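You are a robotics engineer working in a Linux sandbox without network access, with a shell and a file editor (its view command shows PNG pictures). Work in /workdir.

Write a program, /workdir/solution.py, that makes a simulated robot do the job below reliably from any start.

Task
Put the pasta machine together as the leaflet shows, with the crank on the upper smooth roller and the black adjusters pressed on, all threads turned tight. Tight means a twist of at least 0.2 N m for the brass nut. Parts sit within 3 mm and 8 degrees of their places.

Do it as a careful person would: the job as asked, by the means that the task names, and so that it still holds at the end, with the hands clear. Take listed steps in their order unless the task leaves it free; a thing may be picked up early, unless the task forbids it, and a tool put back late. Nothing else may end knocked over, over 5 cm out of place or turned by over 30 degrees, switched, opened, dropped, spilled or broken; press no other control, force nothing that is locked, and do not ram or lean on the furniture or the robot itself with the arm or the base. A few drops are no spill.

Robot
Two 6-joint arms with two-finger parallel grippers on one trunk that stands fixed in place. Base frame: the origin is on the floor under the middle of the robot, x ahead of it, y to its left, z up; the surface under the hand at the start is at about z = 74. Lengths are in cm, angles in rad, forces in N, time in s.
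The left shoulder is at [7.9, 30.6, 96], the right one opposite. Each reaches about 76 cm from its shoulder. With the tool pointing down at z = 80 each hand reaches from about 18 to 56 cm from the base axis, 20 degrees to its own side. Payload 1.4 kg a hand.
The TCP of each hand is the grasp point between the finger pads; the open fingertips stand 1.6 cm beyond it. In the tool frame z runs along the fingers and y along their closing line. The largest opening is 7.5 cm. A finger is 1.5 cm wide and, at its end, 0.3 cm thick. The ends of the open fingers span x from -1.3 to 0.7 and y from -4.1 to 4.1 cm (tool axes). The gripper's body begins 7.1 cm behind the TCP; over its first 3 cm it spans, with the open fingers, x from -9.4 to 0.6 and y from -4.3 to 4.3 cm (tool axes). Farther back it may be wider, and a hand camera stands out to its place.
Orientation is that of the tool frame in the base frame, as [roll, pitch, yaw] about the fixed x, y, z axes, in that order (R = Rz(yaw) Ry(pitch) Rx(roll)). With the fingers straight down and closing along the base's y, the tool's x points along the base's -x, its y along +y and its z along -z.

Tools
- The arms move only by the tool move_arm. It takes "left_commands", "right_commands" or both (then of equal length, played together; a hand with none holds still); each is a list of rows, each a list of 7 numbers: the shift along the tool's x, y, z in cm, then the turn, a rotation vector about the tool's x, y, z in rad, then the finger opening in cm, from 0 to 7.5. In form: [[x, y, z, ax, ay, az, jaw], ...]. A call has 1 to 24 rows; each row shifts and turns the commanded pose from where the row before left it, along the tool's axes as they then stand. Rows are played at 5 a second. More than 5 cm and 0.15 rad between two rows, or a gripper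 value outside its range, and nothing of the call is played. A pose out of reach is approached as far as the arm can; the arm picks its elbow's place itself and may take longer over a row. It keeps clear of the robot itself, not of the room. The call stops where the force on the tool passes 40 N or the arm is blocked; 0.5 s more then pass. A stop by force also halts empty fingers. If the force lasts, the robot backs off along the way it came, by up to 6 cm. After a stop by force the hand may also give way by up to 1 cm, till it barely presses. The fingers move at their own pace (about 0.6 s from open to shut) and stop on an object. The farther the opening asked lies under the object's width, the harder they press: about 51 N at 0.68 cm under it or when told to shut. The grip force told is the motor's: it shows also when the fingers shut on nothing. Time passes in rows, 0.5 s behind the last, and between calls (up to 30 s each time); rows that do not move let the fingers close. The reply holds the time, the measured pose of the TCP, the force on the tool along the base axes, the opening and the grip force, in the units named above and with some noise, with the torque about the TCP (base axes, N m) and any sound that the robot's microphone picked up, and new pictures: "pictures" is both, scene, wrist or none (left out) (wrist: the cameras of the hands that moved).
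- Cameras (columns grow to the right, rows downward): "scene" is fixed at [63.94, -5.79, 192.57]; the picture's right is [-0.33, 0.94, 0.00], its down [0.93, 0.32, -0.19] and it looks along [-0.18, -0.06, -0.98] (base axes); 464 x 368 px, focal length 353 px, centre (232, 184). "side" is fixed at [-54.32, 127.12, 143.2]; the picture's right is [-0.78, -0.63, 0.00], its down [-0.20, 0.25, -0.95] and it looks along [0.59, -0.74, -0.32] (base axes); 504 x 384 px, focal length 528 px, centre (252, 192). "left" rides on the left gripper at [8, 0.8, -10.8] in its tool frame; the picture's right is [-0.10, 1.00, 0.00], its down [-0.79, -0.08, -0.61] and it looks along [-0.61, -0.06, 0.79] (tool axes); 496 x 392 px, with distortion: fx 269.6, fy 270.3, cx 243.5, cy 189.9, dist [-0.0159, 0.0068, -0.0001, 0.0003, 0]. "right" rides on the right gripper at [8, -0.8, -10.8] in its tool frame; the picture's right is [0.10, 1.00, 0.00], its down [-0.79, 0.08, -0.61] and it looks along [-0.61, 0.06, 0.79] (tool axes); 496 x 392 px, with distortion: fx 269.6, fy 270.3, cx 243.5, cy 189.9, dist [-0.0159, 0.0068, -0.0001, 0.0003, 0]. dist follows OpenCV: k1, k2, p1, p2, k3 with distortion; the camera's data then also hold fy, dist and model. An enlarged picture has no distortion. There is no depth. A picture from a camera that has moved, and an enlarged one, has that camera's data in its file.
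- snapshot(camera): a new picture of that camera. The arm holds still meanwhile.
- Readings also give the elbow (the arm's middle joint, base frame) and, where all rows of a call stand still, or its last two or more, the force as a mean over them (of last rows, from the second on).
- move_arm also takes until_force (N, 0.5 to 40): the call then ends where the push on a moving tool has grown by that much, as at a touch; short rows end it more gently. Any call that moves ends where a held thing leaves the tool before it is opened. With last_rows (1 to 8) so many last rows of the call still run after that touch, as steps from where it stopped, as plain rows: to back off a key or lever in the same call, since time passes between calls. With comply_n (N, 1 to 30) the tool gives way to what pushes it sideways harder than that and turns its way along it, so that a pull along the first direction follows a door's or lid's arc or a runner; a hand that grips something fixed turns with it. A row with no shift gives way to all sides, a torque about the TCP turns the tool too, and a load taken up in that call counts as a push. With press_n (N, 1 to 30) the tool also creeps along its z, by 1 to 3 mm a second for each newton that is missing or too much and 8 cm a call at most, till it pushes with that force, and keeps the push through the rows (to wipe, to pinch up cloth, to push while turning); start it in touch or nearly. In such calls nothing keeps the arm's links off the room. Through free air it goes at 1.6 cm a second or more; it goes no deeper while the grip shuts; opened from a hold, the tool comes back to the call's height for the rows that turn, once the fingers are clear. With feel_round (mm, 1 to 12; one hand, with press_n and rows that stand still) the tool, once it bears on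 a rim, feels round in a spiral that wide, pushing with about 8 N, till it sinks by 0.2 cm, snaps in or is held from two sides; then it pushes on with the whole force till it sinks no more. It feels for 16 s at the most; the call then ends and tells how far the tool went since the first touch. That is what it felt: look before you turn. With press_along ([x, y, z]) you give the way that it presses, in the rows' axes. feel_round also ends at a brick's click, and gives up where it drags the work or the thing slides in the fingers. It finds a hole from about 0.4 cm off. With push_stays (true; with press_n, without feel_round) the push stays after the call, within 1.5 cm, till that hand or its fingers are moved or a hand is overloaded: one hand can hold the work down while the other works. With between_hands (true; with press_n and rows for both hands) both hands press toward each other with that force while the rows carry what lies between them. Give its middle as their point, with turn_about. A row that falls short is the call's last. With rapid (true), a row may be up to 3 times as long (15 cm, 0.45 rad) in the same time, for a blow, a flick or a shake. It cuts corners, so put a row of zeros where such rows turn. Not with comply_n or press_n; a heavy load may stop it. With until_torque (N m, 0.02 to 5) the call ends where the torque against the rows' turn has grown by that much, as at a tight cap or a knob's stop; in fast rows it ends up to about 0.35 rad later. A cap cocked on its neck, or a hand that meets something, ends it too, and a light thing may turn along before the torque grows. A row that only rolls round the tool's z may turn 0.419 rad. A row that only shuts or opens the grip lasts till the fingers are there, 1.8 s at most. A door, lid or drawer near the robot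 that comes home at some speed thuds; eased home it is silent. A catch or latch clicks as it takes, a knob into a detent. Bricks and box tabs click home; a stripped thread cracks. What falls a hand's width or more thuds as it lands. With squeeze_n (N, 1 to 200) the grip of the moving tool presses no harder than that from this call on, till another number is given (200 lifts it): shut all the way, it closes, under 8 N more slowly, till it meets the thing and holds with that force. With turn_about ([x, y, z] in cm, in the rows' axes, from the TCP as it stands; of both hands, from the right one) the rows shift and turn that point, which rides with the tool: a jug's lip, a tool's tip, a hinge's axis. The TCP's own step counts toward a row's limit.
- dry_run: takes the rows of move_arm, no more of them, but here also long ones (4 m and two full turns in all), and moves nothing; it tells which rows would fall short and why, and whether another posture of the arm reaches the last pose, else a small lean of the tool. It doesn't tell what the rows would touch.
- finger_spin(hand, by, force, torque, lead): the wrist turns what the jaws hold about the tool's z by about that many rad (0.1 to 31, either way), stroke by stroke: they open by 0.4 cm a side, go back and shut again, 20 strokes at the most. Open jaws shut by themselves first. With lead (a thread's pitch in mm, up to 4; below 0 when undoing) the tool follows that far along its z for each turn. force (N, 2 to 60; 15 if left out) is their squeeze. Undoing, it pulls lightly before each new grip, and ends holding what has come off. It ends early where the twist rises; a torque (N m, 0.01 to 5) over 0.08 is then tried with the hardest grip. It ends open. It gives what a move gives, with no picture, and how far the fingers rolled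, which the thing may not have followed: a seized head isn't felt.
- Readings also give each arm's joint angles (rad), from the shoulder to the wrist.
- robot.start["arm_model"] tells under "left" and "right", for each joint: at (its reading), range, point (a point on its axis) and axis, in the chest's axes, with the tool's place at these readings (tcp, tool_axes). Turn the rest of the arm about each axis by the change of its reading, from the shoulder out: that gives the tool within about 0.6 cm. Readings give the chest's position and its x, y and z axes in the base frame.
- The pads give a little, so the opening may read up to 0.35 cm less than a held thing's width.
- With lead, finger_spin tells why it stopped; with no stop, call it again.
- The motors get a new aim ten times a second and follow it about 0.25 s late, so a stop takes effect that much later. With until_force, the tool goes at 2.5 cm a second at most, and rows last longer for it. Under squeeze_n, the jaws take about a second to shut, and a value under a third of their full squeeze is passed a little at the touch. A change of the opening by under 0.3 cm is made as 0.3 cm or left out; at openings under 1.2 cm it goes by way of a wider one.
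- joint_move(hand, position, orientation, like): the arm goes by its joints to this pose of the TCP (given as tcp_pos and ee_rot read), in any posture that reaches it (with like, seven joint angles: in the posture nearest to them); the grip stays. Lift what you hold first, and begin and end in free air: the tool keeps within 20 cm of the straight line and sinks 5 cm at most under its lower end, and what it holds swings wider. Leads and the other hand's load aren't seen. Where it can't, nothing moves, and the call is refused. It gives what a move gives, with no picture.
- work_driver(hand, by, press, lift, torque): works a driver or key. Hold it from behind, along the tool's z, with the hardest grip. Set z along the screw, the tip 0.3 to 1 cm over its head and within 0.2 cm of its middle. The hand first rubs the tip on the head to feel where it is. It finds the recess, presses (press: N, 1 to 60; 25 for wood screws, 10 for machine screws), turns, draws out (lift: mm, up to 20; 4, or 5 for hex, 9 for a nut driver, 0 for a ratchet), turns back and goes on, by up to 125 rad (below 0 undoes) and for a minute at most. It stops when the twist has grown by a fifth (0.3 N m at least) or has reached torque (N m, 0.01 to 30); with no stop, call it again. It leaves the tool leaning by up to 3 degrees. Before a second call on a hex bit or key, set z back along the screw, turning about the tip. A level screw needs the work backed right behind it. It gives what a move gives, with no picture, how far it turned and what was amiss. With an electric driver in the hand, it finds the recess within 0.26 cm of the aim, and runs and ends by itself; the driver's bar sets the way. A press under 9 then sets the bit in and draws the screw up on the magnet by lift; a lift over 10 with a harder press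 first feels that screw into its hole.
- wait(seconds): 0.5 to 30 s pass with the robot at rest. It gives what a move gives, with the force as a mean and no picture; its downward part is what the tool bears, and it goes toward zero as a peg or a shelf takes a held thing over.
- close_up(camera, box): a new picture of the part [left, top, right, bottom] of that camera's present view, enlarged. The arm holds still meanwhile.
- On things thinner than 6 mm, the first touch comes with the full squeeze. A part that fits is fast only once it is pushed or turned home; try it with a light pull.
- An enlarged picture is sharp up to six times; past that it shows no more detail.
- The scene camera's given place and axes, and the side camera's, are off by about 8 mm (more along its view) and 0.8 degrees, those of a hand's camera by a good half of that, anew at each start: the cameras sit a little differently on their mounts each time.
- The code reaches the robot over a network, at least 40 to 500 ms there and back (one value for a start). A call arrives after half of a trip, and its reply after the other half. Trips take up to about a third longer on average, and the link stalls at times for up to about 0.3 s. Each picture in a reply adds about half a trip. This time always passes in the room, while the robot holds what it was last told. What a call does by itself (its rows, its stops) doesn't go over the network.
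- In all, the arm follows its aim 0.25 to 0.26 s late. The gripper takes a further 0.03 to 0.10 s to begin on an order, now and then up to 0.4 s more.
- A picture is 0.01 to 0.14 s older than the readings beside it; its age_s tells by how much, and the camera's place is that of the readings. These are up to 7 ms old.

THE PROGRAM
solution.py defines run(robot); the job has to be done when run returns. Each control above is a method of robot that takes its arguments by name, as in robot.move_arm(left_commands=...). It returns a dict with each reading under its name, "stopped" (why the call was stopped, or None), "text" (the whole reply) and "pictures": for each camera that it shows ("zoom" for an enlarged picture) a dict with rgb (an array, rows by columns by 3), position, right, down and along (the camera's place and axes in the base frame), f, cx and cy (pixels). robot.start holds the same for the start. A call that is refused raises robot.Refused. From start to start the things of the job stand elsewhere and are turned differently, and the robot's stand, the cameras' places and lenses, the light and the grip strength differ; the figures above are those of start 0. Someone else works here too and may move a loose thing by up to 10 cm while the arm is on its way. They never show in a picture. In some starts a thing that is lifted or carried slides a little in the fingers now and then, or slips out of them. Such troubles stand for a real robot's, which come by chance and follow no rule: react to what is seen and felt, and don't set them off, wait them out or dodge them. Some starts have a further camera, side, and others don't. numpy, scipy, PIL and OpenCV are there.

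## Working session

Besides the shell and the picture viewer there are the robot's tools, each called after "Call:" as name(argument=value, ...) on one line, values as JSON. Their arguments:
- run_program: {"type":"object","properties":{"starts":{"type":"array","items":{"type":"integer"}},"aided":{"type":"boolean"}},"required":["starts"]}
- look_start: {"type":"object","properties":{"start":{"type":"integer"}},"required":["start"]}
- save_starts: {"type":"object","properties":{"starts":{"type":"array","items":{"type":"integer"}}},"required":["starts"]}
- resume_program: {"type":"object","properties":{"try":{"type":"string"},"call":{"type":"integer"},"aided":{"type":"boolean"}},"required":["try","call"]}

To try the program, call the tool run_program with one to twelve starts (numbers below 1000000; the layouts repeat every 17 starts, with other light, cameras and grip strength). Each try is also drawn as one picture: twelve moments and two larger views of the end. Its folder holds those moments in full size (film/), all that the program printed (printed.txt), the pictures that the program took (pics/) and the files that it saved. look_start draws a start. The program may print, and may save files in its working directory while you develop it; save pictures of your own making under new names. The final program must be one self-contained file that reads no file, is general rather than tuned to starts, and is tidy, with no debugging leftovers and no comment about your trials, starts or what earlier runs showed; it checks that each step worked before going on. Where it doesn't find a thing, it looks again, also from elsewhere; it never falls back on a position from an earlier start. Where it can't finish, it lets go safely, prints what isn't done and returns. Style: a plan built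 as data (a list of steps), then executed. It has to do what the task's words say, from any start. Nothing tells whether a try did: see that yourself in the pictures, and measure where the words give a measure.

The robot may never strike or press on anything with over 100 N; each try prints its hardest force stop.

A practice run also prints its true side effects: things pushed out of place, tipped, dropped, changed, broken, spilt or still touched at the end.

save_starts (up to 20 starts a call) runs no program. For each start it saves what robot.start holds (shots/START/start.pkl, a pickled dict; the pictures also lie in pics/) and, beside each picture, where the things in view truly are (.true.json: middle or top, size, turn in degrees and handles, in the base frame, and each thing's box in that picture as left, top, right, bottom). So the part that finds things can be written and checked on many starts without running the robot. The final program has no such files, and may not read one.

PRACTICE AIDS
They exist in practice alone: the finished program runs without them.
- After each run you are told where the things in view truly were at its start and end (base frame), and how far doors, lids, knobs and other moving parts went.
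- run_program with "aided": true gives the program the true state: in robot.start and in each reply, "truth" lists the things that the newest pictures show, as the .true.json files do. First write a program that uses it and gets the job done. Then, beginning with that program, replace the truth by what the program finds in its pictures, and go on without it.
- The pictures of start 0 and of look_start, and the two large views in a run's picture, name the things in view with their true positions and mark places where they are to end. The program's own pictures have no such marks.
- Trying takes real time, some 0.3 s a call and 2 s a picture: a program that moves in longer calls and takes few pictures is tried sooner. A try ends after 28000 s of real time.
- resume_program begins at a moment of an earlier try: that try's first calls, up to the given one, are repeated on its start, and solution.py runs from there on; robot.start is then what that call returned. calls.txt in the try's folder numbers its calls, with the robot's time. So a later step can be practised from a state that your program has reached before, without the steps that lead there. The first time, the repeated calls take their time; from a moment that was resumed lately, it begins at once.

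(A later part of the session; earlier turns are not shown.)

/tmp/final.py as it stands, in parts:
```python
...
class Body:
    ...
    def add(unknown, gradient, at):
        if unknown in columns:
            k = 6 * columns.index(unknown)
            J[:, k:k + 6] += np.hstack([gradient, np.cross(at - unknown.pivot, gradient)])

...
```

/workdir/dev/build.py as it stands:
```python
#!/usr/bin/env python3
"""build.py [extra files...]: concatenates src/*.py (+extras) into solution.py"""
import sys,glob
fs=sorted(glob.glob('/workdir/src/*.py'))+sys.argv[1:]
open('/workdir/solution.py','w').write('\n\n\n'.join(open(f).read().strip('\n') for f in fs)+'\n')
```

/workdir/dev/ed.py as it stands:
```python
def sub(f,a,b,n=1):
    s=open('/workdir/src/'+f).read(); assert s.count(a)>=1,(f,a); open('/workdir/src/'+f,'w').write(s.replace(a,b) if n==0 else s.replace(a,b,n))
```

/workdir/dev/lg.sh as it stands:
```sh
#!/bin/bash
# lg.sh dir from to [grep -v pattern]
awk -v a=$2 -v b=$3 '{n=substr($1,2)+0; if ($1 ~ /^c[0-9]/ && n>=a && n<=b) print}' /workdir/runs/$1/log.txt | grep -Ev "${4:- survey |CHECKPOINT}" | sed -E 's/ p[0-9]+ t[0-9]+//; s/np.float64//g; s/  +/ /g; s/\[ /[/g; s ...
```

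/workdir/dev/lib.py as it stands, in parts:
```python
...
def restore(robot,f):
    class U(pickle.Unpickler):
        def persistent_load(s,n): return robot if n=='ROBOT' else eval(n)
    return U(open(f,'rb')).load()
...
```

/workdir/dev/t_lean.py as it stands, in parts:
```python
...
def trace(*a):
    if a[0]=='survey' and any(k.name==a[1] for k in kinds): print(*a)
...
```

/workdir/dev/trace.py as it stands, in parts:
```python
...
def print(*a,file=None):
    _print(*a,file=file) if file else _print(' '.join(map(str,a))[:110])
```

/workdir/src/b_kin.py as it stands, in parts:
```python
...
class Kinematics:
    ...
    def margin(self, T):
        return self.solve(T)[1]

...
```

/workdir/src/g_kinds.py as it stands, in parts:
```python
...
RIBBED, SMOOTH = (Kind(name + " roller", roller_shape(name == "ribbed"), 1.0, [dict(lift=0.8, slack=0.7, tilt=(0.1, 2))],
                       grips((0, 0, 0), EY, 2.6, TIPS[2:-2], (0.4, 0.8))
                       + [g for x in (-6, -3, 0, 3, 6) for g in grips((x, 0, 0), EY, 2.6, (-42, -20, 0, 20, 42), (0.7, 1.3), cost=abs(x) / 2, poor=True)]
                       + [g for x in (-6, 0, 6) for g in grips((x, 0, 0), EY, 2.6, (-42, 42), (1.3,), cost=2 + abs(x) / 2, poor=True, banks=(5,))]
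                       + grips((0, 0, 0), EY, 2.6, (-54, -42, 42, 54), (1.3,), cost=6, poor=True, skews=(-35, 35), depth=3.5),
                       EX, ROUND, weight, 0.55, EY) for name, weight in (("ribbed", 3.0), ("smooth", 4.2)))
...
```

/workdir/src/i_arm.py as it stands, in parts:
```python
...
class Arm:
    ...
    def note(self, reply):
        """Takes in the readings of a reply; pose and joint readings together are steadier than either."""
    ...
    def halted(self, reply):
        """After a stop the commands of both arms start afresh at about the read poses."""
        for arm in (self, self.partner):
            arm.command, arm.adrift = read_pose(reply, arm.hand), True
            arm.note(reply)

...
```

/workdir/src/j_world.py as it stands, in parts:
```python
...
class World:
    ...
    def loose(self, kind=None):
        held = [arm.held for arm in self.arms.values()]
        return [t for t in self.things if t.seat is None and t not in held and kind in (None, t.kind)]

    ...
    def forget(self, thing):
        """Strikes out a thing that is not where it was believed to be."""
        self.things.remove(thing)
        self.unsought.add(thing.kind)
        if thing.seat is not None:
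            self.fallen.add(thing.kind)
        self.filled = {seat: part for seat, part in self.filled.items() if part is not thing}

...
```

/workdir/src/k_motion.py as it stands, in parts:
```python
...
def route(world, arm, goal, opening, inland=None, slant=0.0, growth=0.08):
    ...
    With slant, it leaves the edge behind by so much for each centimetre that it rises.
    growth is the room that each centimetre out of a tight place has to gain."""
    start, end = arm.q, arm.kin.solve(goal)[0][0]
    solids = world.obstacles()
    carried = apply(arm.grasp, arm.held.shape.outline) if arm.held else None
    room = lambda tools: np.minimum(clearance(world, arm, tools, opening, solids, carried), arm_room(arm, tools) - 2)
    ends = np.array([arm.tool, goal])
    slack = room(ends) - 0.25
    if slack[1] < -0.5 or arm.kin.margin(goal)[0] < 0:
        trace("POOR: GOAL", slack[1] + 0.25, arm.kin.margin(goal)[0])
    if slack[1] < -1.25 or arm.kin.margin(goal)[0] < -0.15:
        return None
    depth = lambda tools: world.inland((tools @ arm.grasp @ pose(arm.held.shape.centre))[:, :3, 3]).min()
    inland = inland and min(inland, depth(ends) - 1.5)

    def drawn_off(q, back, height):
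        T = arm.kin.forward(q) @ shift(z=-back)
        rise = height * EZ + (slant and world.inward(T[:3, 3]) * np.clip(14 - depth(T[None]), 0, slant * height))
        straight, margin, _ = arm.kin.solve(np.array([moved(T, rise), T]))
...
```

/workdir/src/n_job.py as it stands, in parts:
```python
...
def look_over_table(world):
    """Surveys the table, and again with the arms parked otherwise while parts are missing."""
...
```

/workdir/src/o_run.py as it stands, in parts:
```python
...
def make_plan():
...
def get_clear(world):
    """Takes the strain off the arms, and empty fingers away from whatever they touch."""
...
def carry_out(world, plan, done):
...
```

```bash
cd /workdir/dev; python3 - <<'E'
from ed import sub
sub('k_motion.py','''    if slack[1] < -0.5 or arm.kin.margin(goal)[0] < 0:
        trace("POOR: GOAL", slack[1] + 0.25, arm.kin.margin(goal)[0])
''','')
E
cat > /tmp/x.py <<'E'
def main(robot):
    world=restore(robot,'/workdir/runs/064_start120/state_262.pkl'); world.unsought=set()
    t=min(world.loose(RIBBED),key=lambda t:np.linalg.norm(t.centre-(32.4,47.9,76)))
    world.forget(t); world.fallen.add(RIBBED); world.drops[RIBBED]=[(44,6,74.)]
    reply=robot.wait(seconds=0.5)
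    for arm in world.arms.values():
        arm.note(reply); arm.adrift=True
    get_clear(world); look_over_table(world)
    plan=make_plan()[:10]; carry_out(world,plan,{plan[k] for k in world._done})
E
cd ..; sed -n 1,226p src/i_arm.py
```

```text
# ---------------------------------------------------------------- the arms

class Friction:
    """Learns how far each joint's command has to lead it, from the lead that is left when the joint stops."""

    LOCAL = np.array([1.5, 2.5, 2.5, 2.5, 2.0, 2.0]) * 1e-3

    def __init__(self):
        base, per_load = np.array([6, 9, 8, 19, 15, 14]) * 1e-3, np.array([0, 1.7, 1.6, 4, 4, 0]) * 1e-3
        self.terms = np.stack([base, per_load, *np.zeros((3, 6))], 1)
        self.P = np.array([np.diag(np.square([0.3 * b, 0.3 * p, 0.5 * p, l, l])) for b, p, l in zip(base, per_load, self.LOCAL)])
        self.posture = np.zeros(6)

    @staticmethod
    def features(way, torque):
        return np.stack([way, way * np.abs(torque), torque, way, np.ones(6)], 1)

    def lead(self, way, torque):
        return (self.terms * self.features(way, torque)).sum(1)

    def learn(self, q, way, torque, lead):
        keep = np.ones(5)
        keep[3:] = math.exp(-0.03 - np.linalg.norm(q - self.posture) / 0.6)
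        self.posture, self.terms = q, self.terms * keep
        self.P = self.P * np.outer(keep, keep) + np.eye(5) * (1 - keep ** 2) * self.LOCAL[:, None, None] ** 2
        surprise = lead - self.lead(way, torque)
        for j, row in enumerate(self.features(way, torque)):
            if way[j]:
                pull = self.P[j] @ row
                total = row @ pull + 0.8e-3 ** 2
                total = max(total, surprise[j] ** 2 / 16)
                self.terms[j] += pull * surprise[j] / total
                self.P[j] -= np.outer(pull, pull) / total


class Arm:
    """One arm: where it truly is, and commands that take it to true poses in spite of friction."""

    def __init__(self, robot, hand, calibration):
        self.robot, self.hand, self.calibration = robot, hand, calibration
        self.kin, self.friction = Kinematics(robot.start, hand), Friction()
        self.command = read_pose(robot.start, hand)
        self.lens = robot.start["pictures"][hand]
        self.stated_mount = inv(self.command) @ camera_pose(self.lens)
        self.jaw, self.load, self.adrift, self.calls, self.heard = WIDEST, 0.0, True, 0, ""
        self.held, self.hold, self.gripped, self.partner = None, None, None, None
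        self.note(robot.start)

    def note(self, reply):
        """Takes in the readings of a reply; pose and joint readings together are steadier than either."""
        q, T = read_joints(reply, self.hand), read_pose(reply, self.hand)
        weights = np.repeat([1 / 0.01, 1 / 1e-3], 3)
        J = self.kin.jacobian(q, T[:3, 3]) * weights[:, None]
        self.read = q + np.linalg.solve(J.T @ J + np.eye(6) / 0.4e-3 ** 2, J.T @ (weights * offset_of(T, self.kin.forward(q))))
        self.width, self.reply = reply[self.hand + "_grip_width"], reply
        self.aim = self.kin.solve(self.command)[0][0]
        self.torque = self.kin.holding_torque(self.read) + STIFFNESS * (self.aim - self.read)

    @property
    def q(self):
        return self.read + self.calibration.error(self.hand, self.torque)

    @property
    def tool(self):
        return self.kin.forward(self.q)

    @property
    def mount(self):
        return self.calibration.mount(self.hand, self.stated_mount)

    @property
    def camera(self):
        return self.tool @ self.mount

    @property
    def grasp(self):
        """The held thing's pose in the tool frame."""
        return self.mount @ self.hold

    def solids(self):
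        """Shapes and poses of the arm, its hand and what that holds."""
        held = [(self.held.shape, self.tool @ self.grasp)] if self.held else []
        joints = [self.kin.root, *self.kin.solve(self.tool)[2][0]]
        return [(hand_shape(self.width), self.tool), (WRIST, self.tool), *map(limb, joints, joints[1:]), *held]

    def lowest(self, tools, openings):
        """The height of the hand's lowest point at each of these tool poses."""
        balls = hand_balls(0, self.stated_mount[1, 3])
        heights = tools[:, 2, :3] @ balls[:, :3].T - balls[:, 3]
        fingers = heights[:, :2 * len(FINGER)].min(1) - np.abs(tools[:, 2, 1]) * openings / 2
        return tools[:, 2, 3] + np.minimum(fingers, heights[:, 2 * len(FINGER):].min(1))

    def balls(self, tools, opening):
        """Centres (n, balls, 3) and radii of the balls that fill hand and arm at these tool poses."""
        tools, own = np.reshape(tools, (-1, 4, 4)), hand_balls(opening, self.stated_mount[1, 3])
        elbow, wrist, centre = np.moveaxis(self.kin.solve(tools)[2], 1, 0)
        links = [a + s * (b - a) for a, b in ((self.kin.root + 0 * elbow, elbow), (elbow, wrist)) for s in np.linspace(0.2, 1, 5)]
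        links = np.stack(links + [(wrist + centre) / 2], 1)
        hand = own[:, :3] @ tools[:, :3, :3].transpose(0, 2, 1) + tools[:, None, :3, 3]
        return np.concatenate([hand, links], 1), np.concatenate([own[:, 3], np.full(links.shape[1], LINK_RADIUS)])

    def torque_for(self, q, force, point=None):
        """Joint torques with which the hand pushes with this force (N) at a point of the tool frame."""
        at = apply(self.kin.forward(q), (0, 0, 0) if point is None else point)
        return self.kin.jacobian(q, at)[:3].T @ force / 100

    def aims(self, path, force=(0, 0, 0), point=None):
        """Commanded joint angles that make the true ones follow a path, and the way each joint is last driven."""
        stuck, way, aims = self.q, np.zeros(6), []
        for q in path:
            driven = np.abs(q - stuck) > 0.0008
            way = np.where(driven, np.sign(q - stuck), way)
            stuck = np.where(driven, q, stuck)
            own = self.kin.holding_torque(q)
            extra = self.torque_for(q, EZ * self.load) + self.torque_for(q, np.array(force, float), point)
            lead = self.friction.lead(way, own + extra) + extra / STIFFNESS
            aims.append(stuck - self.calibration.error(self.hand, own + STIFFNESS * lead) + lead)
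        return aims, way

    def rows(self, aims):
        """Rows that lead the commanded pose through these joint angles."""
        rows = []
        for q in aims:
            start, goal = self.command, self.kin.forward(np.clip(q, self.kin.least, self.kin.limits[:, 1]))
            distance, angle = gap(start, goal)
            count = math.ceil(max(distance / 4.9, angle / 0.147, 1e-6))
            for k in range(count):
                after = between(start, goal, (k + 1) / count)
                step = inv(self.command) @ after
                rows.append([*step[:3, 3].tolist(), *rotvec(step).tolist(), self.jaw])
                self.command = after
        return rows

    def still(self, count):
        return [[0, 0, 0, 0, 0, 0, self.jaw]] * count

    def halted(self, reply):
        """After a stop the commands of both arms start afresh at about the read poses."""
        for arm in (self, self.partner):
            arm.command, arm.adrift = read_pose(reply, arm.hand), True
            arm.note(reply)

    def play(self, rows, **options):
        for first in range(0, len(rows), 24):
            reply = self.robot.move_arm(**{self.hand + "_commands": rows[first:first + 24]}, **options)
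            self.heard, self.calls = self.heard + str(reply.get("heard", "")), self.calls + 1
            if reply["stopped"]:
                trace("stopped", self.hand, reply["stopped"])
                self.halted(reply)
                if "left the tool" in reply["stopped"]:
                    self.note(self.robot.wait(seconds=1.0))
                return False
            self.adrift |= "out of reach" in reply["text"]
        self.note(reply)
        return True

    def anchor(self):
        """Sets the commanded pose, which creeps off its reckoning over many calls, to a known one; needs free air."""
        here = self.kin.forward(self.read)
        for T in (self.command, here)[int(gap(self.command, here)[0] > 3):]:
            try:
                reply = self.robot.joint_move(hand=self.hand, position=T[:3, 3].tolist(),
                                              orientation=Rotation.from_matrix(T[:3, :3]).as_euler("xyz").tolist())
            except self.robot.Refused:
                continue
            self.command, self.adrift, self.calls = T, False, 0
            return self.note(reply)

    def follow(self, path, free=True, rest=1, force=(0, 0, 0), point=None):
        """Moves along true joint angles; in free air the outcome teaches the friction model."""
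        aims, way = self.aims(path, force, point)
        done = self.play(self.rows(aims) + self.still(rest))
        if done and free and not self.adrift:
            extra = self.torque_for(self.read, EZ * self.load)
            own = self.kin.holding_torque(self.read) + extra
            lead = self.aim - self.read - extra / STIFFNESS
            self.friction.learn(self.read, way, own, lead)
        return done

    def line(self, goal, step, start=None):
        start = self.tool if start is None else start
        distance, angle = gap(start, goal)
        bend = np.ptp(self.kin.solve(np.array([start, goal]))[0][:, 2])
        count = math.ceil(max(distance, 25 * angle, 20 * bend, 0.01) / step)
        shares = np.arange(1, count + 1) / count
        if count > 1:
            shares = np.concatenate([[0.25 / count], shares[:-1], [1 - 0.3 / count, 1]])
        return list(self.kin.solve(np.array([between(start, goal, s) for s in shares]))[0])

    def glide(self, goal, step=1.5, **options):
        return self.follow(self.line(goal, step), **options)

    def miss(self, goal, point=(0, 0, 0)):
        """From a point of the tool frame to where it would be at the goal."""
        return apply(goal, point) - apply(self.tool, point)

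    def reach(self, goal, tolerance, point=(0, 0, 0), tries=3, step=1.0):
        """Glides to a pose through free air, and again while a point of the tool misses its place by too much; gives the miss."""
        for _ in range(tries):
            if not self.glide(goal, step):
                raise Trouble(f"the {self.hand} hand met something")
            record("reach", self.hand, self.miss(goal, point))
            if np.linalg.norm(self.miss(goal, point)) < tolerance:
                break
        return np.linalg.norm(self.miss(goal, point))

    def relax(self):
        """Brings the command back to where the arm is, so that it presses on nothing."""
        self.play(self.rows([(self.aim + self.read) / 2, self.read]))

    def grip(self, opening, **options):
        self.jaw = float(np.clip(opening, 0, WIDEST))
        return self.play(self.still(2), **options)


def play_together(rows):
    """Plays rows for both arms at once."""
    length = max(map(len, rows.values())) + 2
    rows = {arm: own + arm.still(length - len(own)) for arm, own in rows.items()}
    leader = next(iter(rows))
    for first in range(0, length, 24):
        reply = leader.robot.move_arm(**{arm.hand + "_commands": own[first:first + 24] for arm, own in rows.items()})
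        if reply["stopped"]:
            return leader.halted(reply)
    for arm in rows:
        arm.note(reply)
```

```bash
cd /workdir; cat > /tmp/x.py <<'E'
def main(robot):
    world=restore(robot,'/workdir/runs/064_start120/state_262.pkl'); world.unsought=set()
    t=min(world.loose(RIBBED),key=lambda t:np.linalg.norm(t.centre-(32.4,47.9,76)))
    world.forget(t); world.fallen.add(RIBBED); world.drops[RIBBED]=[(44,6,74.)]
    reply=robot.wait(seconds=0.5)
    world.arms['left'].halted(reply)
    get_clear(world); look_over_table(world)
    plan=make_plan()[:10]; carry_out(world,plan,{plan[k] for k in world._done})
E
python3 dev/build.py dev/trace.py /tmp/x.py; ls runs | tail -3
```

```text
064_start135
064_start166
064_start167
```

Call:
resume_program(try="064_start120", call=274, aided=true)

```text
start 120: the program ran to its end; ended at 787 s after 132 calls; force stops 0; side effects: none; picture: runs/065_start120/film.png
truly, at the start (base frame, cm): machine base middle [59.0, 14.0, 80.6], turned -81.0 degrees; smooth roller middle [39.7, 46.3, 76.6], turned -103.0 degrees; ribbed roller middle [46.1, 44.9, 76.6], turned -103.0 degrees; smooth roller middle [59.0, 50.1, 75.5], turned 36.0 degrees; ribbed roller middle [33.4, 47.7, 76.6], turned -103.0 degrees; slide block middle [44.7, 12.1, 75.0], turned -59.0 degrees; slide block middle [40.6, 20.9, 75.0], turned -87.0 degrees; side frame middle [54.7, -14.0, 79.9], turned -90.0 degrees; top bar middle [34.2, -12.9, 76.3], turned -110.0 degrees; slide block middle [30.7, 14.4, 75.0], turned 76.0 degrees; slide block middle [45.5, -6.3, 75.0], turned 95.0 degrees; side frame middle [54.7, -21.0, 79.9], turned -90.0 degrees; top bar middle [65.7, -6.5, 75.1], turned -80.0 degrees; gear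 guard middle [65.7, 33.8, 79.4], turned -101.0 degrees; crank handle middle [41.7, 3.8, 75.0], turned -78.0 degrees; brass nut middle [61.6, -28.5, 74.9], turned -106.0 degrees
truly, at the end (base frame, cm): machine base middle [42.0, 5.3, 80.6], turned -101.0 degrees; smooth roller middle [45.0, 2.4, 82.1], turned -101.0 degrees; ribbed roller middle [38.1, 3.5, 79.5], turned -101.0 degrees; smooth roller middle [45.1, 2.4, 79.5], turned -101.0 degrees; ribbed roller middle [38.2, 3.6, 82.1], turned -101.0 degrees; slide block middle [39.8, 30.0, 75.0], turned -30.0 degrees; slide block middle [45.8, 30.0, 75.0], turned -150.0 degrees; side frame middle [43.3, 11.7, 80.3], turned -101.0 degrees; top bar middle [34.2, -12.9, 76.3], turned -110.0 degrees; slide block middle [30.7, 14.4, 75.0], turned 76.0 degrees; slide block middle [43.1, -27.1, 75.0], turned 30.0 degrees; side frame middle [40.1, -4.6, 80.3], turned -101.0 degrees; top bar middle [65.7, -6.5, 75.1], turned -80.0 degrees; gear guard middle [65.7, 33.8, 79.4], turned -101.0 degrees; crank handle middle [42.9, -37.4, 75.0], turned -151.0 degrees; brass nut middle [61.6, -28.5, 74.9], turned -106.0 degrees
the pasta machine is put together
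```

```bash
cd /workdir; bash dev/lg.sh 065_start120 0 200 "move|sight|survey [^r]" | cut -c1-200 | head -50
```

```text
c20 survey ribbed roller [([45.2, 44.7, 77.6], -102, (.85)), ([46.7, 14.0, 84.1], -110, (.7))]
c20 survey roller rack [([42.3, 46.3, 75.5], 78, (.79))]
c20 STEP fit the lower ribbed roller
c24 rivals [((1.12), 1.0, .0, 1), ((.4), .62, .0, 0), ((.34), .28, .0, 0), ((1.12), 1.0, .0, 1), ((1.13), 1.0, .0, 1), ((.77), .67, (.12), 1), ((.18), .15, .0, 3), ((.36), .54, (.36), 2), ((.32), .56,
c24 thing ribbed roller score 1.00 [.14 -.21 -.36] turn 1.7 [46.88 13.82 83.76]
c24 pick left ribbed roller off .43 1.7 room 1.58 margin .50
c28 closing [-.11 -.16 -.01]
c32 held ribbed roller support .92 seen 154 [.03 .02 .07] [.05 -1.28 .18] width 2.54
c34 held ribbed roller support .87 seen 156 [.05 .01 .06] [-.04 -.05 0.] width 2.54
c36 put ribbed roller [-.02 -.08 -.01]
c43 rivals [((.93), .86, .0, 0)]
c43 thing ribbed roller score .85 [.22 .67 -.53] turn 2.3 [45.4 45.35 77.05]
c43 pick left ribbed roller off .86 2.3 room .57 margin .08
c45 closing [-.01 .03 .02]
c49 held ribbed roller support .79 seen 166 [-.17 .02 -.06] [-.05 .79 .16] width 2.54
c51 held ribbed roller support .86 seen 166 [-.01 .01 -0.] [-.02 -.17 .01] width 2.54
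c51 approach room [.5 2.41] [.72 .76] [.13 .18 7.57] [.03 -.13 -.34]
c59 measure ribbed roller support .79 seen 151 [0. -.01 .04] [-0. -.41 .15]
c59 CHECKPOINT 8 real 512 cpu 19
c59 STEP fit the upper smooth roller
c63 rivals [((1.1), 1.0, .0, 0)]
c63 thing smooth roller score .97 [-.36 .15 .29] turn .4 [38.85 46.67 76.33]
c63 pick left smooth roller off .48 .4 room .89 margin .83
c65 closing [-.07 -.13 .06]
c69 held smooth roller support .91 seen 163 [-.08 -0. -.27] [.02 .06 -.15] width 2.54
c71 held smooth roller support .94 seen 164 [.01 -0. -.05] [.01 .11 .04] width 2.54
c71 approach room [.81 2.95] [.16 .16] [.39 -.2 5.14] [0. -1.39 .73]
c73 held smooth roller support .97 seen 146 [.2 -0. -.04] [-0. -.56 -0.] width 2.54
c73 held smooth roller support .96 seen 151 [.33 0. -.18] [-0. -.8 -.01] width 2.54
c73 in touch [.35 .11 3.48] [.55 .5 -.16]
c82 measure smooth roller support .94 seen 159 [-0. -.03 -.02] [0. .09 .23]
c82 CHECKPOINT 9 real 560 cpu 23
c82 STEP fit the upper ribbed roller
c84 rivals [((1.15), 1.0, .0, 0)]
c84 thing ribbed roller score .94 [.12 .82 -.05] turn 1.2 [59.11 26.22 75.27]
c84 pick left ribbed roller off .83 1.2 room .52 margin .69
c87 closing [-.09 .08 .03]
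c91 held ribbed roller support .94 seen 176 [.21 .02 .07] [-.06 .33 .1] width 2.54
c94 held ribbed roller support .92 seen 176 [.01 0. -.01] [.01 .13 .03] width 2.54
c96 put ribbed roller [-.27 -.05 -.13]
c102 rivals [((1.24), 1.0, .0, 0)]
c102 thing ribbed roller score 1.00 [-0. .01 -.02] turn .8 [54.23 26.97 75.33]
c102 pick left ribbed roller off .03 .8 room .44 margin .44
c105 closing [-.06 .11 .15]
c109 held ribbed roller support .89 seen 190 [.04 .01 -.23] [-.04 -.53 .1] width 2.54
c112 held ribbed roller support .87 seen 189 [0. 0. -.04] [-.01 .11 0.] width 2.54
c112 approach room [.57 2.95] [.95 .82] [-.02 -.04 5.26] [-.17 .02 -.36]
c120 measure ribbed roller support .76 seen 172 [.01 .03 .25] [-0. .68 .14]
c127 held ribbed roller support .86 seen 158 [-.15 0. -.03] [0. .68 .11] width 2.57
c132 measure ribbed roller support .78 seen 170 [.01 .03 .25] [-0. .69 .27]
```

```bash
cd /workdir; for k in "smooth roller" "ribbed roller" "slide block" "top bar" "side frame" "gear guard"; do echo "$k"; cat runs/05[3-7]*/log.txt runs/064*/log.txt | grep "measure $k" | python3 -c "
import sys,re,numpy as np
h=[]
for l in sys.stdin:
    s=float(l.split('support')[1].split()[0]); v=[float(x) for x in l.split('[')[1].split(']')[0].split()]
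    if s>0.5: h.append(v[2])
h=np.array(h); print(len(h), np.histogram(h,[-9,-.3,-.2,-.1,0,.1,.15,.2,.25,.3,.4,.6,1,9])[0])"; done; python3 dev/build.py dev/trace.py
```

```text
smooth roller
61 [ 0  3  8 16 17  9  3  2  2  1  0  0  0]
ribbed roller
65 [ 0  0  0  6 27  9 11  5  3  4  0  0  0]
slide block
109 [ 0  0  0  3 69 31  6  0  0  0  0  0  0]
top bar
50 [ 0  0  1 31 18  0  0  0  0  0  0  0  0]
side frame
60 [ 0  1 19 30  8  1  1  0  0  0  0  0  0]
gear guard
24 [0 4 8 8 4 0 0 0 0 0 0 0 0]
```

Call:
run_program(starts=[123,124,125,126,127,128])

```text
start 123: the program ran to its end; ended at 2050 s after 1071 calls; force stops 0; side effects: none; picture: runs/066_start123/film.png
truly, at the start (base frame, cm): machine base middle [45.9, 8.5, 80.6], turned -90.0 degrees; smooth roller middle [38.0, 37.9, 76.6], turned -94.0 degrees; ribbed roller middle [63.4, 20.7, 75.3], turned -91.0 degrees; smooth roller middle [54.6, 40.0, 75.5], turned -113.0 degrees; ribbed roller middle [31.6, 38.3, 76.6], turned -94.0 degrees; slide block middle [45.7, 25.0, 75.0], turned -81.0 degrees; slide block middle [34.6, 16.6, 75.0], turned 17.0 degrees; side frame middle [61.1, -19.9, 79.9], turned -94.0 degrees; top bar middle [38.3, -37.2, 75.1], turned 103.0 degrees; slide block middle [25.4, 17.3, 75.0], turned 92.0 degrees; slide block middle [56.9, 19.3, 75.0], turned 120.0 degrees; side frame middle [60.6, -26.9, 79.9], turned -94.0 degrees; top bar middle [24.4, -30.5, 75.1], turned 2.0 degrees; gear guard middle [60.5, -3.7, 79.4], turned -130.0 degrees; crank handle middle [31.4, 6.2, 75.0], turned -107.0 degrees; brass nut middle [46.0, -14.6, 74.9], turned -11.0 degrees
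truly, at the end (base frame, cm): machine base middle [37.6, 7.8, 80.6], turned -92.0 degrees; smooth roller middle [41.0, 5.3, 79.5], turned -92.0 degrees; ribbed roller middle [34.0, 5.7, 82.1], turned -92.0 degrees; smooth roller middle [41.0, 5.5, 82.1], turned -92.0 degrees; ribbed roller middle [34.0, 5.6, 79.5], turned -92.0 degrees; slide block middle [40.7, -2.4, 83.6], turned -92.0 degrees; slide block middle [41.4, 14.2, 83.6], turned -92.0 degrees; side frame middle [37.9, 14.3, 80.3], turned -92.0 degrees; top bar middle [37.2, -2.3, 85.8], turned -92.0 degrees; slide block middle [33.7, -2.1, 83.6], turned 88.0 degrees; slide block middle [34.4, 14.5, 83.6], turned 87.0 degrees; side frame middle [37.2, -2.3, 80.3], turned -92.0 degrees; top bar middle [37.9, 14.3, 85.8], turned -93.0 degrees; gear guard middle [37.9, 17.3, 80.6], turned -92.0 degrees; crank handle middle [40.5, -7.1, 79.2], turned -93.0 degrees; brass nut middle [37.2, -2.3, 86.9], turned -180.0 degrees
bring the base within reach: the fingers missed the gear guard
bring the base within reach: no grip works for the gear guard
fit the lower smooth roller: the smooth roller slipped out of the fingers
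the pasta machine is put together

start 124: the program ran to its end; ended at 1902 s after 1040 calls; force stops 0; side effects: none; picture: runs/066_start124/film.png
truly, at the start (base frame, cm): machine base middle [51.3, -1.9, 80.6], turned -90.0 degrees; smooth roller middle [39.1, 23.7, 76.6], turned -94.0 degrees; ribbed roller middle [45.6, 23.3, 76.6], turned -94.0 degrees; smooth roller middle [56.6, 30.7, 75.3], turned 98.0 degrees; ribbed roller middle [32.6, 24.1, 76.6], turned -94.0 degrees; slide block middle [33.7, -17.5, 75.0], turned -127.0 degrees; slide block middle [53.1, -18.8, 75.0], turned 60.0 degrees; side frame middle [57.5, -27.8, 79.9], turned -80.0 degrees; top bar middle [40.4, -24.4, 76.3], turned 61.0 degrees; slide block middle [59.8, 14.3, 75.0], turned -68.0 degrees; slide block middle [65.5, 7.9, 75.0], turned -143.0 degrees; side frame middle [58.7, -34.7, 79.9], turned -80.0 degrees; top bar middle [37.9, -30.8, 76.3], turned -124.0 degrees; gear guard middle [63.5, -3.4, 79.4], turned 166.0 degrees; crank handle middle [37.2, -9.9, 75.0], turned -83.0 degrees; brass nut middle [39.5, 5.9, 74.9], turned -13.0 degrees
truly, at the end (base frame, cm): machine base middle [39.0, -1.7, 80.6], turned -88.0 degrees; smooth roller middle [42.6, -3.9, 79.5], turned -88.0 degrees; ribbed roller middle [35.6, -4.1, 82.1], turned -88.0 degrees; smooth roller middle [42.6, -3.7, 82.1], turned -88.0 degrees; ribbed roller middle [35.5, -4.1, 79.5], turned -88.0 degrees; slide block middle [35.9, -11.8, 83.6], turned -88.0 degrees; slide block middle [42.2, 5.0, 83.6], turned 92.0 degrees; side frame middle [39.3, -11.7, 80.3], turned -88.0 degrees; top bar middle [39.3, -11.7, 85.8], turned -88.0 degrees; slide block middle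 [35.3, 4.8, 83.6], turned -88.0 degrees; slide block middle [42.8, -11.6, 83.6], turned -88.0 degrees; side frame middle [38.8, 4.9, 80.3], turned -88.0 degrees; top bar middle [38.7, 4.8, 85.8], turned -88.0 degrees; gear guard middle [38.6, 7.9, 80.6], turned -88.0 degrees; crank handle middle [43.1, -16.2, 79.2], turned -88.0 degrees; brass nut middle [39.3, -11.7, 86.9], turned 75.0 degrees
bring the base within reach: the right arm finds no free way
the pasta machine is put together

start 125: the program ran to its end; ended at 2044 s after 1127 calls; force stops 0; side effects: none; picture: runs/066_start125/film.png
truly, at the start (base frame, cm): machine base middle [51.9, 10.6, 80.6], turned -89.0 degrees; smooth roller middle [37.7, 39.0, 76.6], turned -92.0 degrees; ribbed roller middle [44.2, 38.8, 76.6], turned -92.0 degrees; smooth roller middle [50.7, 38.6, 76.6], turned -92.0 degrees; ribbed roller middle [31.2, 39.2, 76.6], turned -92.0 degrees; slide block middle [34.8, 16.2, 75.0], turned 72.0 degrees; slide block middle [39.8, 12.7, 75.0], turned 12.0 degrees; side frame middle [60.0, -15.5, 79.9], turned -71.0 degrees; top bar middle [59.8, -11.2, 75.1], turned -67.0 degrees; slide block middle [62.8, 35.2, 75.0], turned -25.0 degrees; slide block middle [33.9, 8.6, 75.0], turned 105.0 degrees; side frame middle [62.3, -22.1, 79.9], turned -71.0 degrees; top bar middle [52.5, -36.4, 75.1], turned -175.0 degrees; gear guard middle [65.9, 6.8, 79.4], turned 29.0 degrees; crank handle middle [37.2, -6.6, 75.0], turned -87.0 degrees; brass nut middle [47.5, -24.4, 74.9], turned 162.0 degrees
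truly, at the end (base frame, cm): machine base middle [44.4, 2.5, 80.6], turned -89.0 degrees; smooth roller middle [47.9, 0.2, 79.5], turned -90.0 degrees; ribbed roller middle [40.9, 0.2, 79.5], turned -90.0 degrees; smooth roller middle [47.9, 0.3, 82.1], turned -90.0 degrees; ribbed roller middle [41.0, 0.2, 82.1], turned -90.0 degrees; slide block middle [40.9, 9.0, 83.6], turned 91.0 degrees; slide block middle [48.0, -7.5, 83.6], turned 91.0 degrees; side frame middle [44.5, -7.6, 80.3], turned -89.0 degrees; top bar middle [44.5, -7.6, 85.8], turned -89.0 degrees; slide block middle [47.8, 9.1, 83.6], turned -89.0 degrees; slide block middle [41.0, -7.7, 83.6], turned -89.0 degrees; side frame middle [44.3, 9.0, 80.3], turned -89.0 degrees; top bar middle [44.3, 9.1, 85.8], turned -89.0 degrees; gear guard middle [44.2, 12.0, 80.6], turned -89.0 degrees; crank handle middle [48.0, -12.2, 79.2], turned -89.0 degrees; brass nut middle [44.3, 9.0, 86.9], turned 104.0 degrees
the upper ribbed roller has left the fingers
fit the upper ribbed roller: the ribbed roller slipped out of the fingers
fit the top bar at the crank end: the fingers missed the top bar
the adjuster at the crank end has left the fingers
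fit the adjuster at the crank end: the adjuster slipped out of the fingers
fit the adjuster at the crank end: the adjuster slipped out of the fingers
the pasta machine is put together

start 126: the program ran to its end; ended at 1968 s after 992 calls; force stops 0; side effects: none; picture: runs/066_start126/film.png
truly, at the start (base frame, cm): machine base middle [51.4, -0.6, 80.6], turned -91.0 degrees; smooth roller middle [39.2, 27.6, 76.6], turned -85.0 degrees; ribbed roller middle [62.8, 29.9, 75.3], turned 67.0 degrees; smooth roller middle [52.1, 28.7, 76.6], turned -85.0 degrees; ribbed roller middle [32.7, 27.1, 76.6], turned -85.0 degrees; slide block middle [37.8, 13.6, 75.0], turned 168.0 degrees; slide block middle [62.1, -13.2, 75.0], turned 137.0 degrees; side frame middle [54.7, -26.5, 79.9], turned -85.0 degrees; top bar middle [36.3, -29.3, 76.3], turned -102.0 degrees; slide block middle [63.1, -19.2, 75.0], turned -84.0 degrees; slide block middle [65.8, 7.1, 75.0], turned 147.0 degrees; side frame middle [55.3, -33.5, 79.9], turned -85.0 degrees; top bar middle [28.9, -38.3, 75.1], turned 24.0 degrees; gear guard middle [68.4, -0.7, 79.4], turned 59.0 degrees; crank handle middle [36.4, 1.4, 75.0], turned -84.0 degrees; brass nut middle [36.5, -12.7, 74.9], turned 16.0 degrees
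truly, at the end (base frame, cm): machine base middle [42.4, -1.9, 80.6], turned -89.0 degrees; smooth roller middle [45.9, -4.1, 79.5], turned -89.0 degrees; ribbed roller middle [39.0, -4.4, 82.1], turned -89.0 degrees; smooth roller middle [46.0, -4.1, 82.1], turned -89.0 degrees; ribbed roller middle [39.0, -4.2, 79.5], turned -89.0 degrees; slide block middle [38.9, 4.6, 83.6], turned -89.0 degrees; slide block middle [46.1, -11.9, 83.6], turned 91.0 degrees; side frame middle [42.3, 4.6, 80.3], turned -89.0 degrees; top bar middle [42.4, 4.6, 85.8], turned -89.0 degrees; slide block middle [45.8, 4.7, 83.6], turned -89.0 degrees; slide block middle [39.1, -12.1, 83.6], turned 91.0 degrees; side frame middle [42.6, -12.0, 80.3], turned -89.0 degrees; top bar middle [42.6, -12.0, 85.8], turned -89.0 degrees; gear guard middle [42.3, 7.5, 80.6], turned -89.0 degrees; crank handle middle [46.1, -16.6, 79.2], turned -89.0 degrees; brass nut middle [42.3, 4.6, 86.9], turned -132.0 degrees
the pasta machine is put together

start 127: the program ran to its end; ended at 1909 s after 983 calls; force stops 0; side effects: none; picture: runs/066_start127/film.png
truly, at the start (base frame, cm): machine base middle [45.5, 7.8, 80.6], turned -90.0 degrees; smooth roller middle [34.8, 37.3, 76.6], turned -90.0 degrees; ribbed roller middle [41.3, 37.3, 76.6], turned -90.0 degrees; smooth roller middle [54.6, 39.8, 75.3], turned 100.0 degrees; ribbed roller middle [28.3, 37.3, 76.6], turned -90.0 degrees; slide block middle [29.7, -1.3, 75.0], turned 21.0 degrees; slide block middle [24.1, 24.8, 75.0], turned 1.0 degrees; side frame middle [57.2, -17.9, 79.9], turned -77.0 degrees; top bar middle [31.1, -12.8, 76.3], turned -89.0 degrees; slide block middle [54.1, 23.0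, 75.0], turned 11.0 degrees; slide block middle [45.3, -10.7, 75.0], turned 152.0 degrees; side frame middle [58.8, -24.7, 79.9], turned -77.0 degrees; top bar middle [31.1, -18.8, 76.3], turned -89.0 degrees; gear guard middle [60.7, 6.8, 79.4], turned 23.0 degrees; crank handle middle [28.1, 14.2, 75.0], turned -86.0 degrees; brass nut middle [37.9, -28.2, 74.9], turned 164.0 degrees
truly, at the end (base frame, cm): machine base middle [41.7, 5.7, 80.6], turned -99.0 degrees; smooth roller middle [44.9, 2.8, 79.5], turned -99.0 degrees; ribbed roller middle [37.9, 4.0, 79.5], turned -99.0 degrees; smooth roller middle [44.9, 3.0, 82.1], turned -99.0 degrees; ribbed roller middle [37.8, 3.8, 82.1], turned -99.0 degrees; slide block middle [43.7, -4.8, 83.6], turned -99.0 degrees; slide block middle [46.2, 11.6, 83.6], turned 81.0 degrees; side frame middle [40.2, -4.3, 80.3], turned -99.0 degrees; top bar middle [42.7, 12.1, 85.8], turned -99.0 degrees; slide block middle [36.7, -3.8, 83.6], turned 81.0 degrees; slide block middle [39.2, 12.6, 83.6], turned 81.0 degrees; side frame middle [42.7, 12.1, 80.3], turned -99.0 degrees; top bar middle [40.1, -4.3, 85.8], turned -99.0 degrees; gear guard middle [43.1, 15.1, 80.6], turned -99.0 degrees; crank handle middle [42.9, -9.4, 79.2], turned -99.0 degrees; brass nut middle [42.7, 12.1, 86.9], turned -159.0 degrees
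tighten the brass nut at the crank end: the hand does not settle over the nut
tighten the brass nut at the crank end: the hand does not settle over the nut
the pasta machine is put together

start 128: the program ran to its end; ended at 1895 s after 1074 calls; force stops 0; side effects: none; picture: runs/066_start128/film.png
truly, at the start (base frame, cm): machine base middle [51.3, 11.0, 80.6], turned -91.0 degrees; smooth roller middle [39.2, 40.0, 76.6], turned -91.0 degrees; ribbed roller middle [45.7, 39.8, 76.6], turned -91.0 degrees; smooth roller middle [52.2, 39.7, 76.6], turned -91.0 degrees; ribbed roller middle [32.7, 40.1, 76.6], turned -91.0 degrees; slide block middle [72.0, 31.9, 75.0], turned -72.0 degrees; slide block middle [38.4, 17.1, 75.0], turned 123.0 degrees; side frame middle [64.9, -19.5, 79.9], turned -119.0 degrees; top bar middle [39.8, -24.9, 76.3], turned 100.0 degrees; slide block middle [33.7, 16.2, 75.0], turned 27.0 degrees; slide block middle [46.1, -9.4, 75.0], turned -63.0 degrees; side frame middle [61.5, -25.6, 79.9], turned -119.0 degrees; top bar middle [61.1, -10.1, 75.1], turned 92.0 degrees; gear guard middle [64.0, 2.9, 79.4], turned -165.0 degrees; crank handle middle [36.6, 2.4, 75.0], turned -110.0 degrees; brass nut middle [55.4, -39.5, 74.9], turned 56.0 degrees
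truly, at the end (base frame, cm): machine base middle [43.6, 2.1, 80.6], turned -90.0 degrees; smooth roller middle [47.1, -0.1, 82.1], turned -89.0 degrees; ribbed roller middle [40.1, -0.3, 79.5], turned -90.0 degrees; smooth roller middle [47.2, -0.4, 79.5], turned -90.0 degrees; ribbed roller middle [40.2, -0.3, 82.1], turned -90.0 degrees; slide block middle [47.2, -8.0, 83.6], turned -90.0 degrees; slide block middle [40.1, 8.5, 83.6], turned 90.0 degrees; side frame middle [43.6, 8.6, 80.3], turned -90.0 degrees; top bar middle [43.6, 8.6, 85.8], turned -89.0 degrees; slide block middle [40.2, -8.1, 83.6], turned 90.0 degrees; slide block middle [47.1, 8.6, 83.6], turned -89.0 degrees; side frame middle [43.7, -8.0, 80.3], turned -90.0 degrees; top bar middle [43.7, -8.1, 85.8], turned -90.0 degrees; gear guard middle [43.5, 11.5, 80.6], turned -89.0 degrees; crank handle middle [47.1, -12.7, 79.2], turned -90.0 degrees; brass nut middle [43.7, -8.0, 86.9], turned -80.0 degrees
bring the base within reach: the crank is not where it was
the pasta machine is put together
```

```bash
cd /workdir; for s in 123 124 125 126 127 128; do echo "== $s"; grep -E "TROUBLE|LOST|DROP|POOR|stopped" runs/066_start$s/log.txt | cut -c1-190 | head -24; done; cat src/m_thread.py src/m_tpress.py
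```

```text
== 123
c65 p24 t115 TROUBLE the fingers missed the gear guard 
c96 p40 t185 TROUBLE no grip works for the gear guard 
c307 p96 t594 TEXT ['stopped in row 6 (left hand): the held thing left the tool; the commanded pose is now the measured one'] None
c307 p96 t594 stopped left stopped in row 6 (left hand): the held thing left the tool; the commanded pose is now the measured one
c308 p96 t596 LOST smooth roller [38.34 38.17 79.9 ]
c308 p96 t596 TROUBLE the smooth roller slipped out of the fingers 
== 124
c91 p47 t155 TROUBLE the right arm finds no free way 
== 125
c271 p82 t499 TEXT ['stopped in row 6 (left hand): the held thing left the tool; the commanded pose is now the measured one'] None
c271 p82 t499 stopped left stopped in row 6 (left hand): the held thing left the tool; the commanded pose is now the measured one
c272 p82 t500 LOST ribbed roller [40.58 31.73 88.04]
c272 p82 t500 TROUBLE the ribbed roller slipped out of the fingers 
c457 p132 t830 TROUBLE the fingers missed the top bar 
c990 p242 t1825 TEXT ['stopped in row 17 (right hand): the held thing left the tool; the commanded pose is now the measured one'] None
c990 p242 t1825 stopped right stopped in row 17 (right hand): the held thing left the tool; the commanded pose is now the measured one
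c991 p242 t1826 LOST adjuster [ 45.42 -18.06  85.54]
c991 p242 t1826 TROUBLE the adjuster slipped out of the fingers 
c1023 p259 t1873 TEXT ['stopped in row 12 (right hand): the held thing left the tool; the commanded pose is now the measured one'] None
c1023 p259 t1873 stopped right stopped in row 12 (right hand): the held thing left the tool; the commanded pose is now the measured one
c1024 p259 t1875 LOST adjuster [ 43.52 -33.09  77.36]
c1024 p259 t1875 TROUBLE the adjuster slipped out of the fingers 
== 126
== 127
c689 p158 t1370 TROUBLE the hand does not settle over the nut 
c721 p177 t1409 TROUBLE the hand does not settle over the nut 
== 128
c51 p26 t94 TROUBLE the crank is not where it was 
# ---------------------------------------------------------------- turning the nuts

PITCH, STROKE = 0.125, 3.3
NUT_GRIP = next(g for g in NUT.grips if g.T[2, 2] < -0.999)


class Screwing:
    """A hand over a nut that sits on its thread; angles count clockwise from above."""

    OPEN, LIGHT, TIGHT = 3.7, 2.1, 0.3

    def __init__(self, world, arm, nut, height):
        self.world, self.arm, self.nut, self.height, self.free = world, arm, nut, height, []
        angles, span = np.arange(0, 4 * math.pi, 0.05), round(STROKE / 0.05) + 1
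        margins = arm.kin.margin(np.array([self.tool(angle) for angle in angles]))
        least = [margins[k:k + span].min() for k in range(len(angles) // 2)]
        self.first, self.margin = angles[np.argmax(least)], max(least)
        self.last = self.first + STROKE

    def tool(self, angle):
        return self.world.machine @ self.nut.seat @ shift(z=self.height) @ turn(EZ, -angle) @ NUT_GRIP.T

    @property
    def angle(self):
        middle = self.first + STROKE / 2
        return middle + wrap(-heading(inv(self.world.machine @ self.nut.seat) @ self.arm.tool @ inv(NUT_GRIP.T)) - middle)

    @property
    def twist(self):
        return self.arm.reply[self.arm.hand + "_moment"][2]

    def swing(self, start, end, **options):
        count = max(2, math.ceil(abs(end - start) / 0.144))
        tools = np.array([self.tool(angle) for angle in np.linspace(start, end, count + 1)[1:]])
        if not self.arm.follow(list(self.arm.kin.solve(tools)[0]), **options):
            raise Trouble("the hand was stopped at a nut")

    def drive(self, start, end):
        self.height = max(0.0, self.height - PITCH * (end - start) / (2 * math.pi))
        self.swing(start, end, free=False, force=(0, 0, -1.5))
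        trace("  drive %.2f h %.2f" % (end, self.height), self.twist, "%.3f" % (self.arm.aim - self.arm.read)[5], self.arm.reply[self.arm.hand + "_wrist_force"], self.arm.reply[self.arm.hand + "_finger_force"], self.arm.width,
              self.world.machine[:3, :3].T @ self.arm.miss(self.tool(end)))

    def regrip(self, angle, opening, look=True):
        """Opens the fingers, turns them back, measures the nut's height and closes them again."""
        arm = self.arm
        if arm.jaw != self.OPEN:
            arm.grip(self.OPEN)
            if np.linalg.norm(arm.miss(self.tool(self.angle))) > 0.35:
                arm.reach(self.tool(self.angle), 0.25, tries=2)
            self.swing(self.angle, angle)
        if look or gap(arm.tool, self.tool(angle))[0] > 0.5 or abs(self.angle - angle) > 0.06:
            if not self.world.sight_machine(arm, self.world.close_up(arm, apply(self.world.machine @ self.nut.seat, (0, 0, -2)), 8.0)):
                confirm_machine(self.world, arm)
            height, support = measure(self.world, arm, self.nut, EZ, [self.height])
            self.height = max(0.0, height) if support > 0.45 else self.height
        if np.linalg.norm(arm.miss(self.tool(angle))) > 0.15:
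            arm.reach(self.tool(angle), 0.15, tries=2)
        if np.linalg.norm(arm.miss(self.tool(angle))) > 0.5:
            raise Trouble("the hand does not settle over the nut")
        arm.grip(opening)
        if not 1.6 < arm.width < 2.9:
            raise Trouble("the fingers do not find the nut")

    def run_down(self):
        """Turns the nut with a light grip till it meets the bar; gives the twist that the free nut takes."""
        for count in range(24):
            self.regrip(self.first, self.LIGHT, count % 3 == 0 or self.height < 0.25)
            angles = np.linspace(self.first, self.last, 2 if self.height > 0.17 else 8)
            for start, end in zip(angles, angles[1:]):
                self.drive(start, end)
                if self.height < 0.1 and self.twist > np.median(self.free or [0.05]) + 0.11:
                    return
                self.free.append(self.twist)
        raise Trouble("a nut does not run down its thread")

    def tighten(self):
        """Runs the nut down and turns it on with the hardest grip; gives the twist that it then takes beyond friction."""
        self.run_down()
        angle, free = self.first + 1.0, np.median(self.free or [0.05])
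        self.arm.relax()
        self.regrip(angle, 0.0)
        for _ in range(8):
            self.drive(angle, angle + 0.12)
            angle += 0.12
            if self.twist > free + self.TIGHT:
                break
        trace("tight", self.twist, free)
        return self.twist - free


def tighten(world, seat):
    """Screws a nut that sits on its rod down to the bar and tight."""
    nut = world.filled[seat]
    arms = sorted(world.arms.values(), key=lambda arm: np.linalg.norm(arm.tool[:3, 3] - apply(world.machine, seat.T[:3, 3])) > 10)
    options = [Screwing(world, arm, nut, seat.rest) for arm in arms]
    screwing = options[0] if options[0].margin > 0.1 else max(options, key=lambda option: option.margin)
    if screwing.margin < 0:
        raise Trouble(f"no hand can turn {seat.name}")
    arm = use(world, screwing.arm)
    travel(world, arm, screwing.tool(screwing.first) @ shift(z=-3.0), Screwing.OPEN, rest=2)
    confirm_machine(world, arm)
    screwing.height = max(0.0, height_in(world, arm, seat, (seat.rest, 0.0, *seat.gates)))
    if gap(arm.tool, screwing.tool(screwing.first))[0] > 5:
        travel(world, arm, screwing.tool(screwing.first) @ shift(z=-3.0), rest=2)
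    arm.reach(screwing.tool(screwing.first), 0.15, tries=2)
    twist = screwing.tighten()
    let_go(arm, Screwing.OPEN)
    world.calibration.loosen(0.3, 1.5)
    confirm_machine(world, arm)
    if height_in(world, arm, seat, (0.0, seat.rest)) > 0.25 or twist < 0.24:
        raise Trouble(f"{seat.name} is not tight")
# ---------------------------------------------------------------- pressing push fits home

TIP = np.array([0, 0, 1.6])


def press(arm, tool, way, point, forces):
    """Pushes harder step by step at a pose in touch, till something snaps home; tells whether it did."""
    for force in forces:
        if "snap" in arm.heard or not arm.glide(tool, free=False, force=force * way, point=point, rest=2):
            break
        trace("  press", force, arm.reply[arm.hand + "_wrist_force"], arm.miss(tool, point))
    return "snap" in arm.heard


def pushing_pose(world, arms, point, way):
    """The arm and the tool pose with which shut fingertips push on a point with least give in the joints."""
    square = Rotation.align_vectors([way], [EZ])[0].as_matrix()
    leans = [np.eye(3)] + [rot(rot(EZ * a * DEG) @ EX * lean * DEG) for lean in (14, 28, 42) for a in range(0, 360, 30)]
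    tools = np.array([pose(point, square @ lean @ rot(EZ * a * DEG)) @ shift(*-TIP) for lean in leans for a in range(0, 360, 20)])
    solids, options = world.obstacles(), []
    for arm in arms:
        q, margin, _ = arm.kin.solve(tools)
        margin = np.minimum(margin, arm.kin.margin(tools - pose(STAND_OFF * way) + np.eye(4)))
        chosen = np.flatnonzero(margin > 0.08)
        if len(chosen):
            room = np.minimum(*(clearance(world, arm, tools[chosen] - pose(back * way) + np.eye(4), 0.0, solids) for back in (1.2, STAND_OFF)))
            for k in chosen[room > 0.7]:
                give = arm.torque_for(q[k], 20 * way, TIP) / STIFFNESS
                pressed = q[k] + 1.5 * give
                free = min(margin[k], (pressed - arm.kin.limits[:, 0]).min(), (arm.kin.limits[:, 1] - pressed).min(), pressed[2] - 0.5)
                if free > 0.03:
                    options.append((30 * np.linalg.norm(give) + 0.35 / free + 3 * (1 - tools[k, :3, 2] @ way), k, arm.hand, give))
    if not options:
        raise Trouble("no hand can get behind the part to push it")
    _, k, hand, give = min(options)
    trace("push pose", hand, tools[k][:3, :3].round(2).tolist(), "give", give, "q", world.arms[hand].kin.solve(tools[k])[0][0])
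    return world.arms[hand], tools[k]


def push_in(world, seat, depth, forces):
    """Pushes a seated part along its way in with shut fingertips, this far out from its seat; gives the arm."""
    point, way = seat.T[:3, 3] + depth * seat.out, -seat.out
    arm, tool = pushing_pose(world, world.arms.values(), apply(world.machine, point), world.machine[:3, :3] @ way)
    own = inv(world.machine) @ tool
    travel(world, use(world, arm), world.machine @ moved(own, -STAND_OFF * way), 0.0, rest=2)
    confirm_machine(world, arm)
    arm.reach(world.machine @ moved(own, -0.8 * way), 0.15, TIP)
    tool, way, arm.heard = world.machine @ moved(own, 0.2 * way), world.machine[:3, :3] @ way, ""
    arm.glide(tool, 0.4, free=False)
    world.filled[seat].snapped = press(arm, tool, way, TIP, forces)
    arm.relax()
    arm.glide(moved(arm.tool, -STAND_OFF * way), 1.2, free=False)
    world.calibration.loosen(0.3, 1.0)
    return arm


def press_home(world, seat):
    """Presses an adjuster on till it snaps."""
    if not world.filled[seat].snapped:
        arm = push_in(world, seat, 3.4, (8, 16, 22, 26, 30, 34, 38))
        if height_in(world, arm, seat, (0.0, *seat.gates)) > 0.25 or not world.filled[seat].snapped:
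            raise Trouble(f"{seat.name} does not snap home")


def settle_crank(world, seat):
    """Looks whether the crank has stayed home while it swung down, and else pushes it on."""
    arm = nearest_arm(world, seat)
    for _ in range(3):
        height = height_in(world, arm, seat, (0.0, 0.6, 1.2))
        if height < 0.15:
            return
        arm = push_in(world, seat, 3.2 + max(0.0, height - 0.5), (4, 8))
    raise Trouble(f"{seat.name} does not stay on its axle")
```

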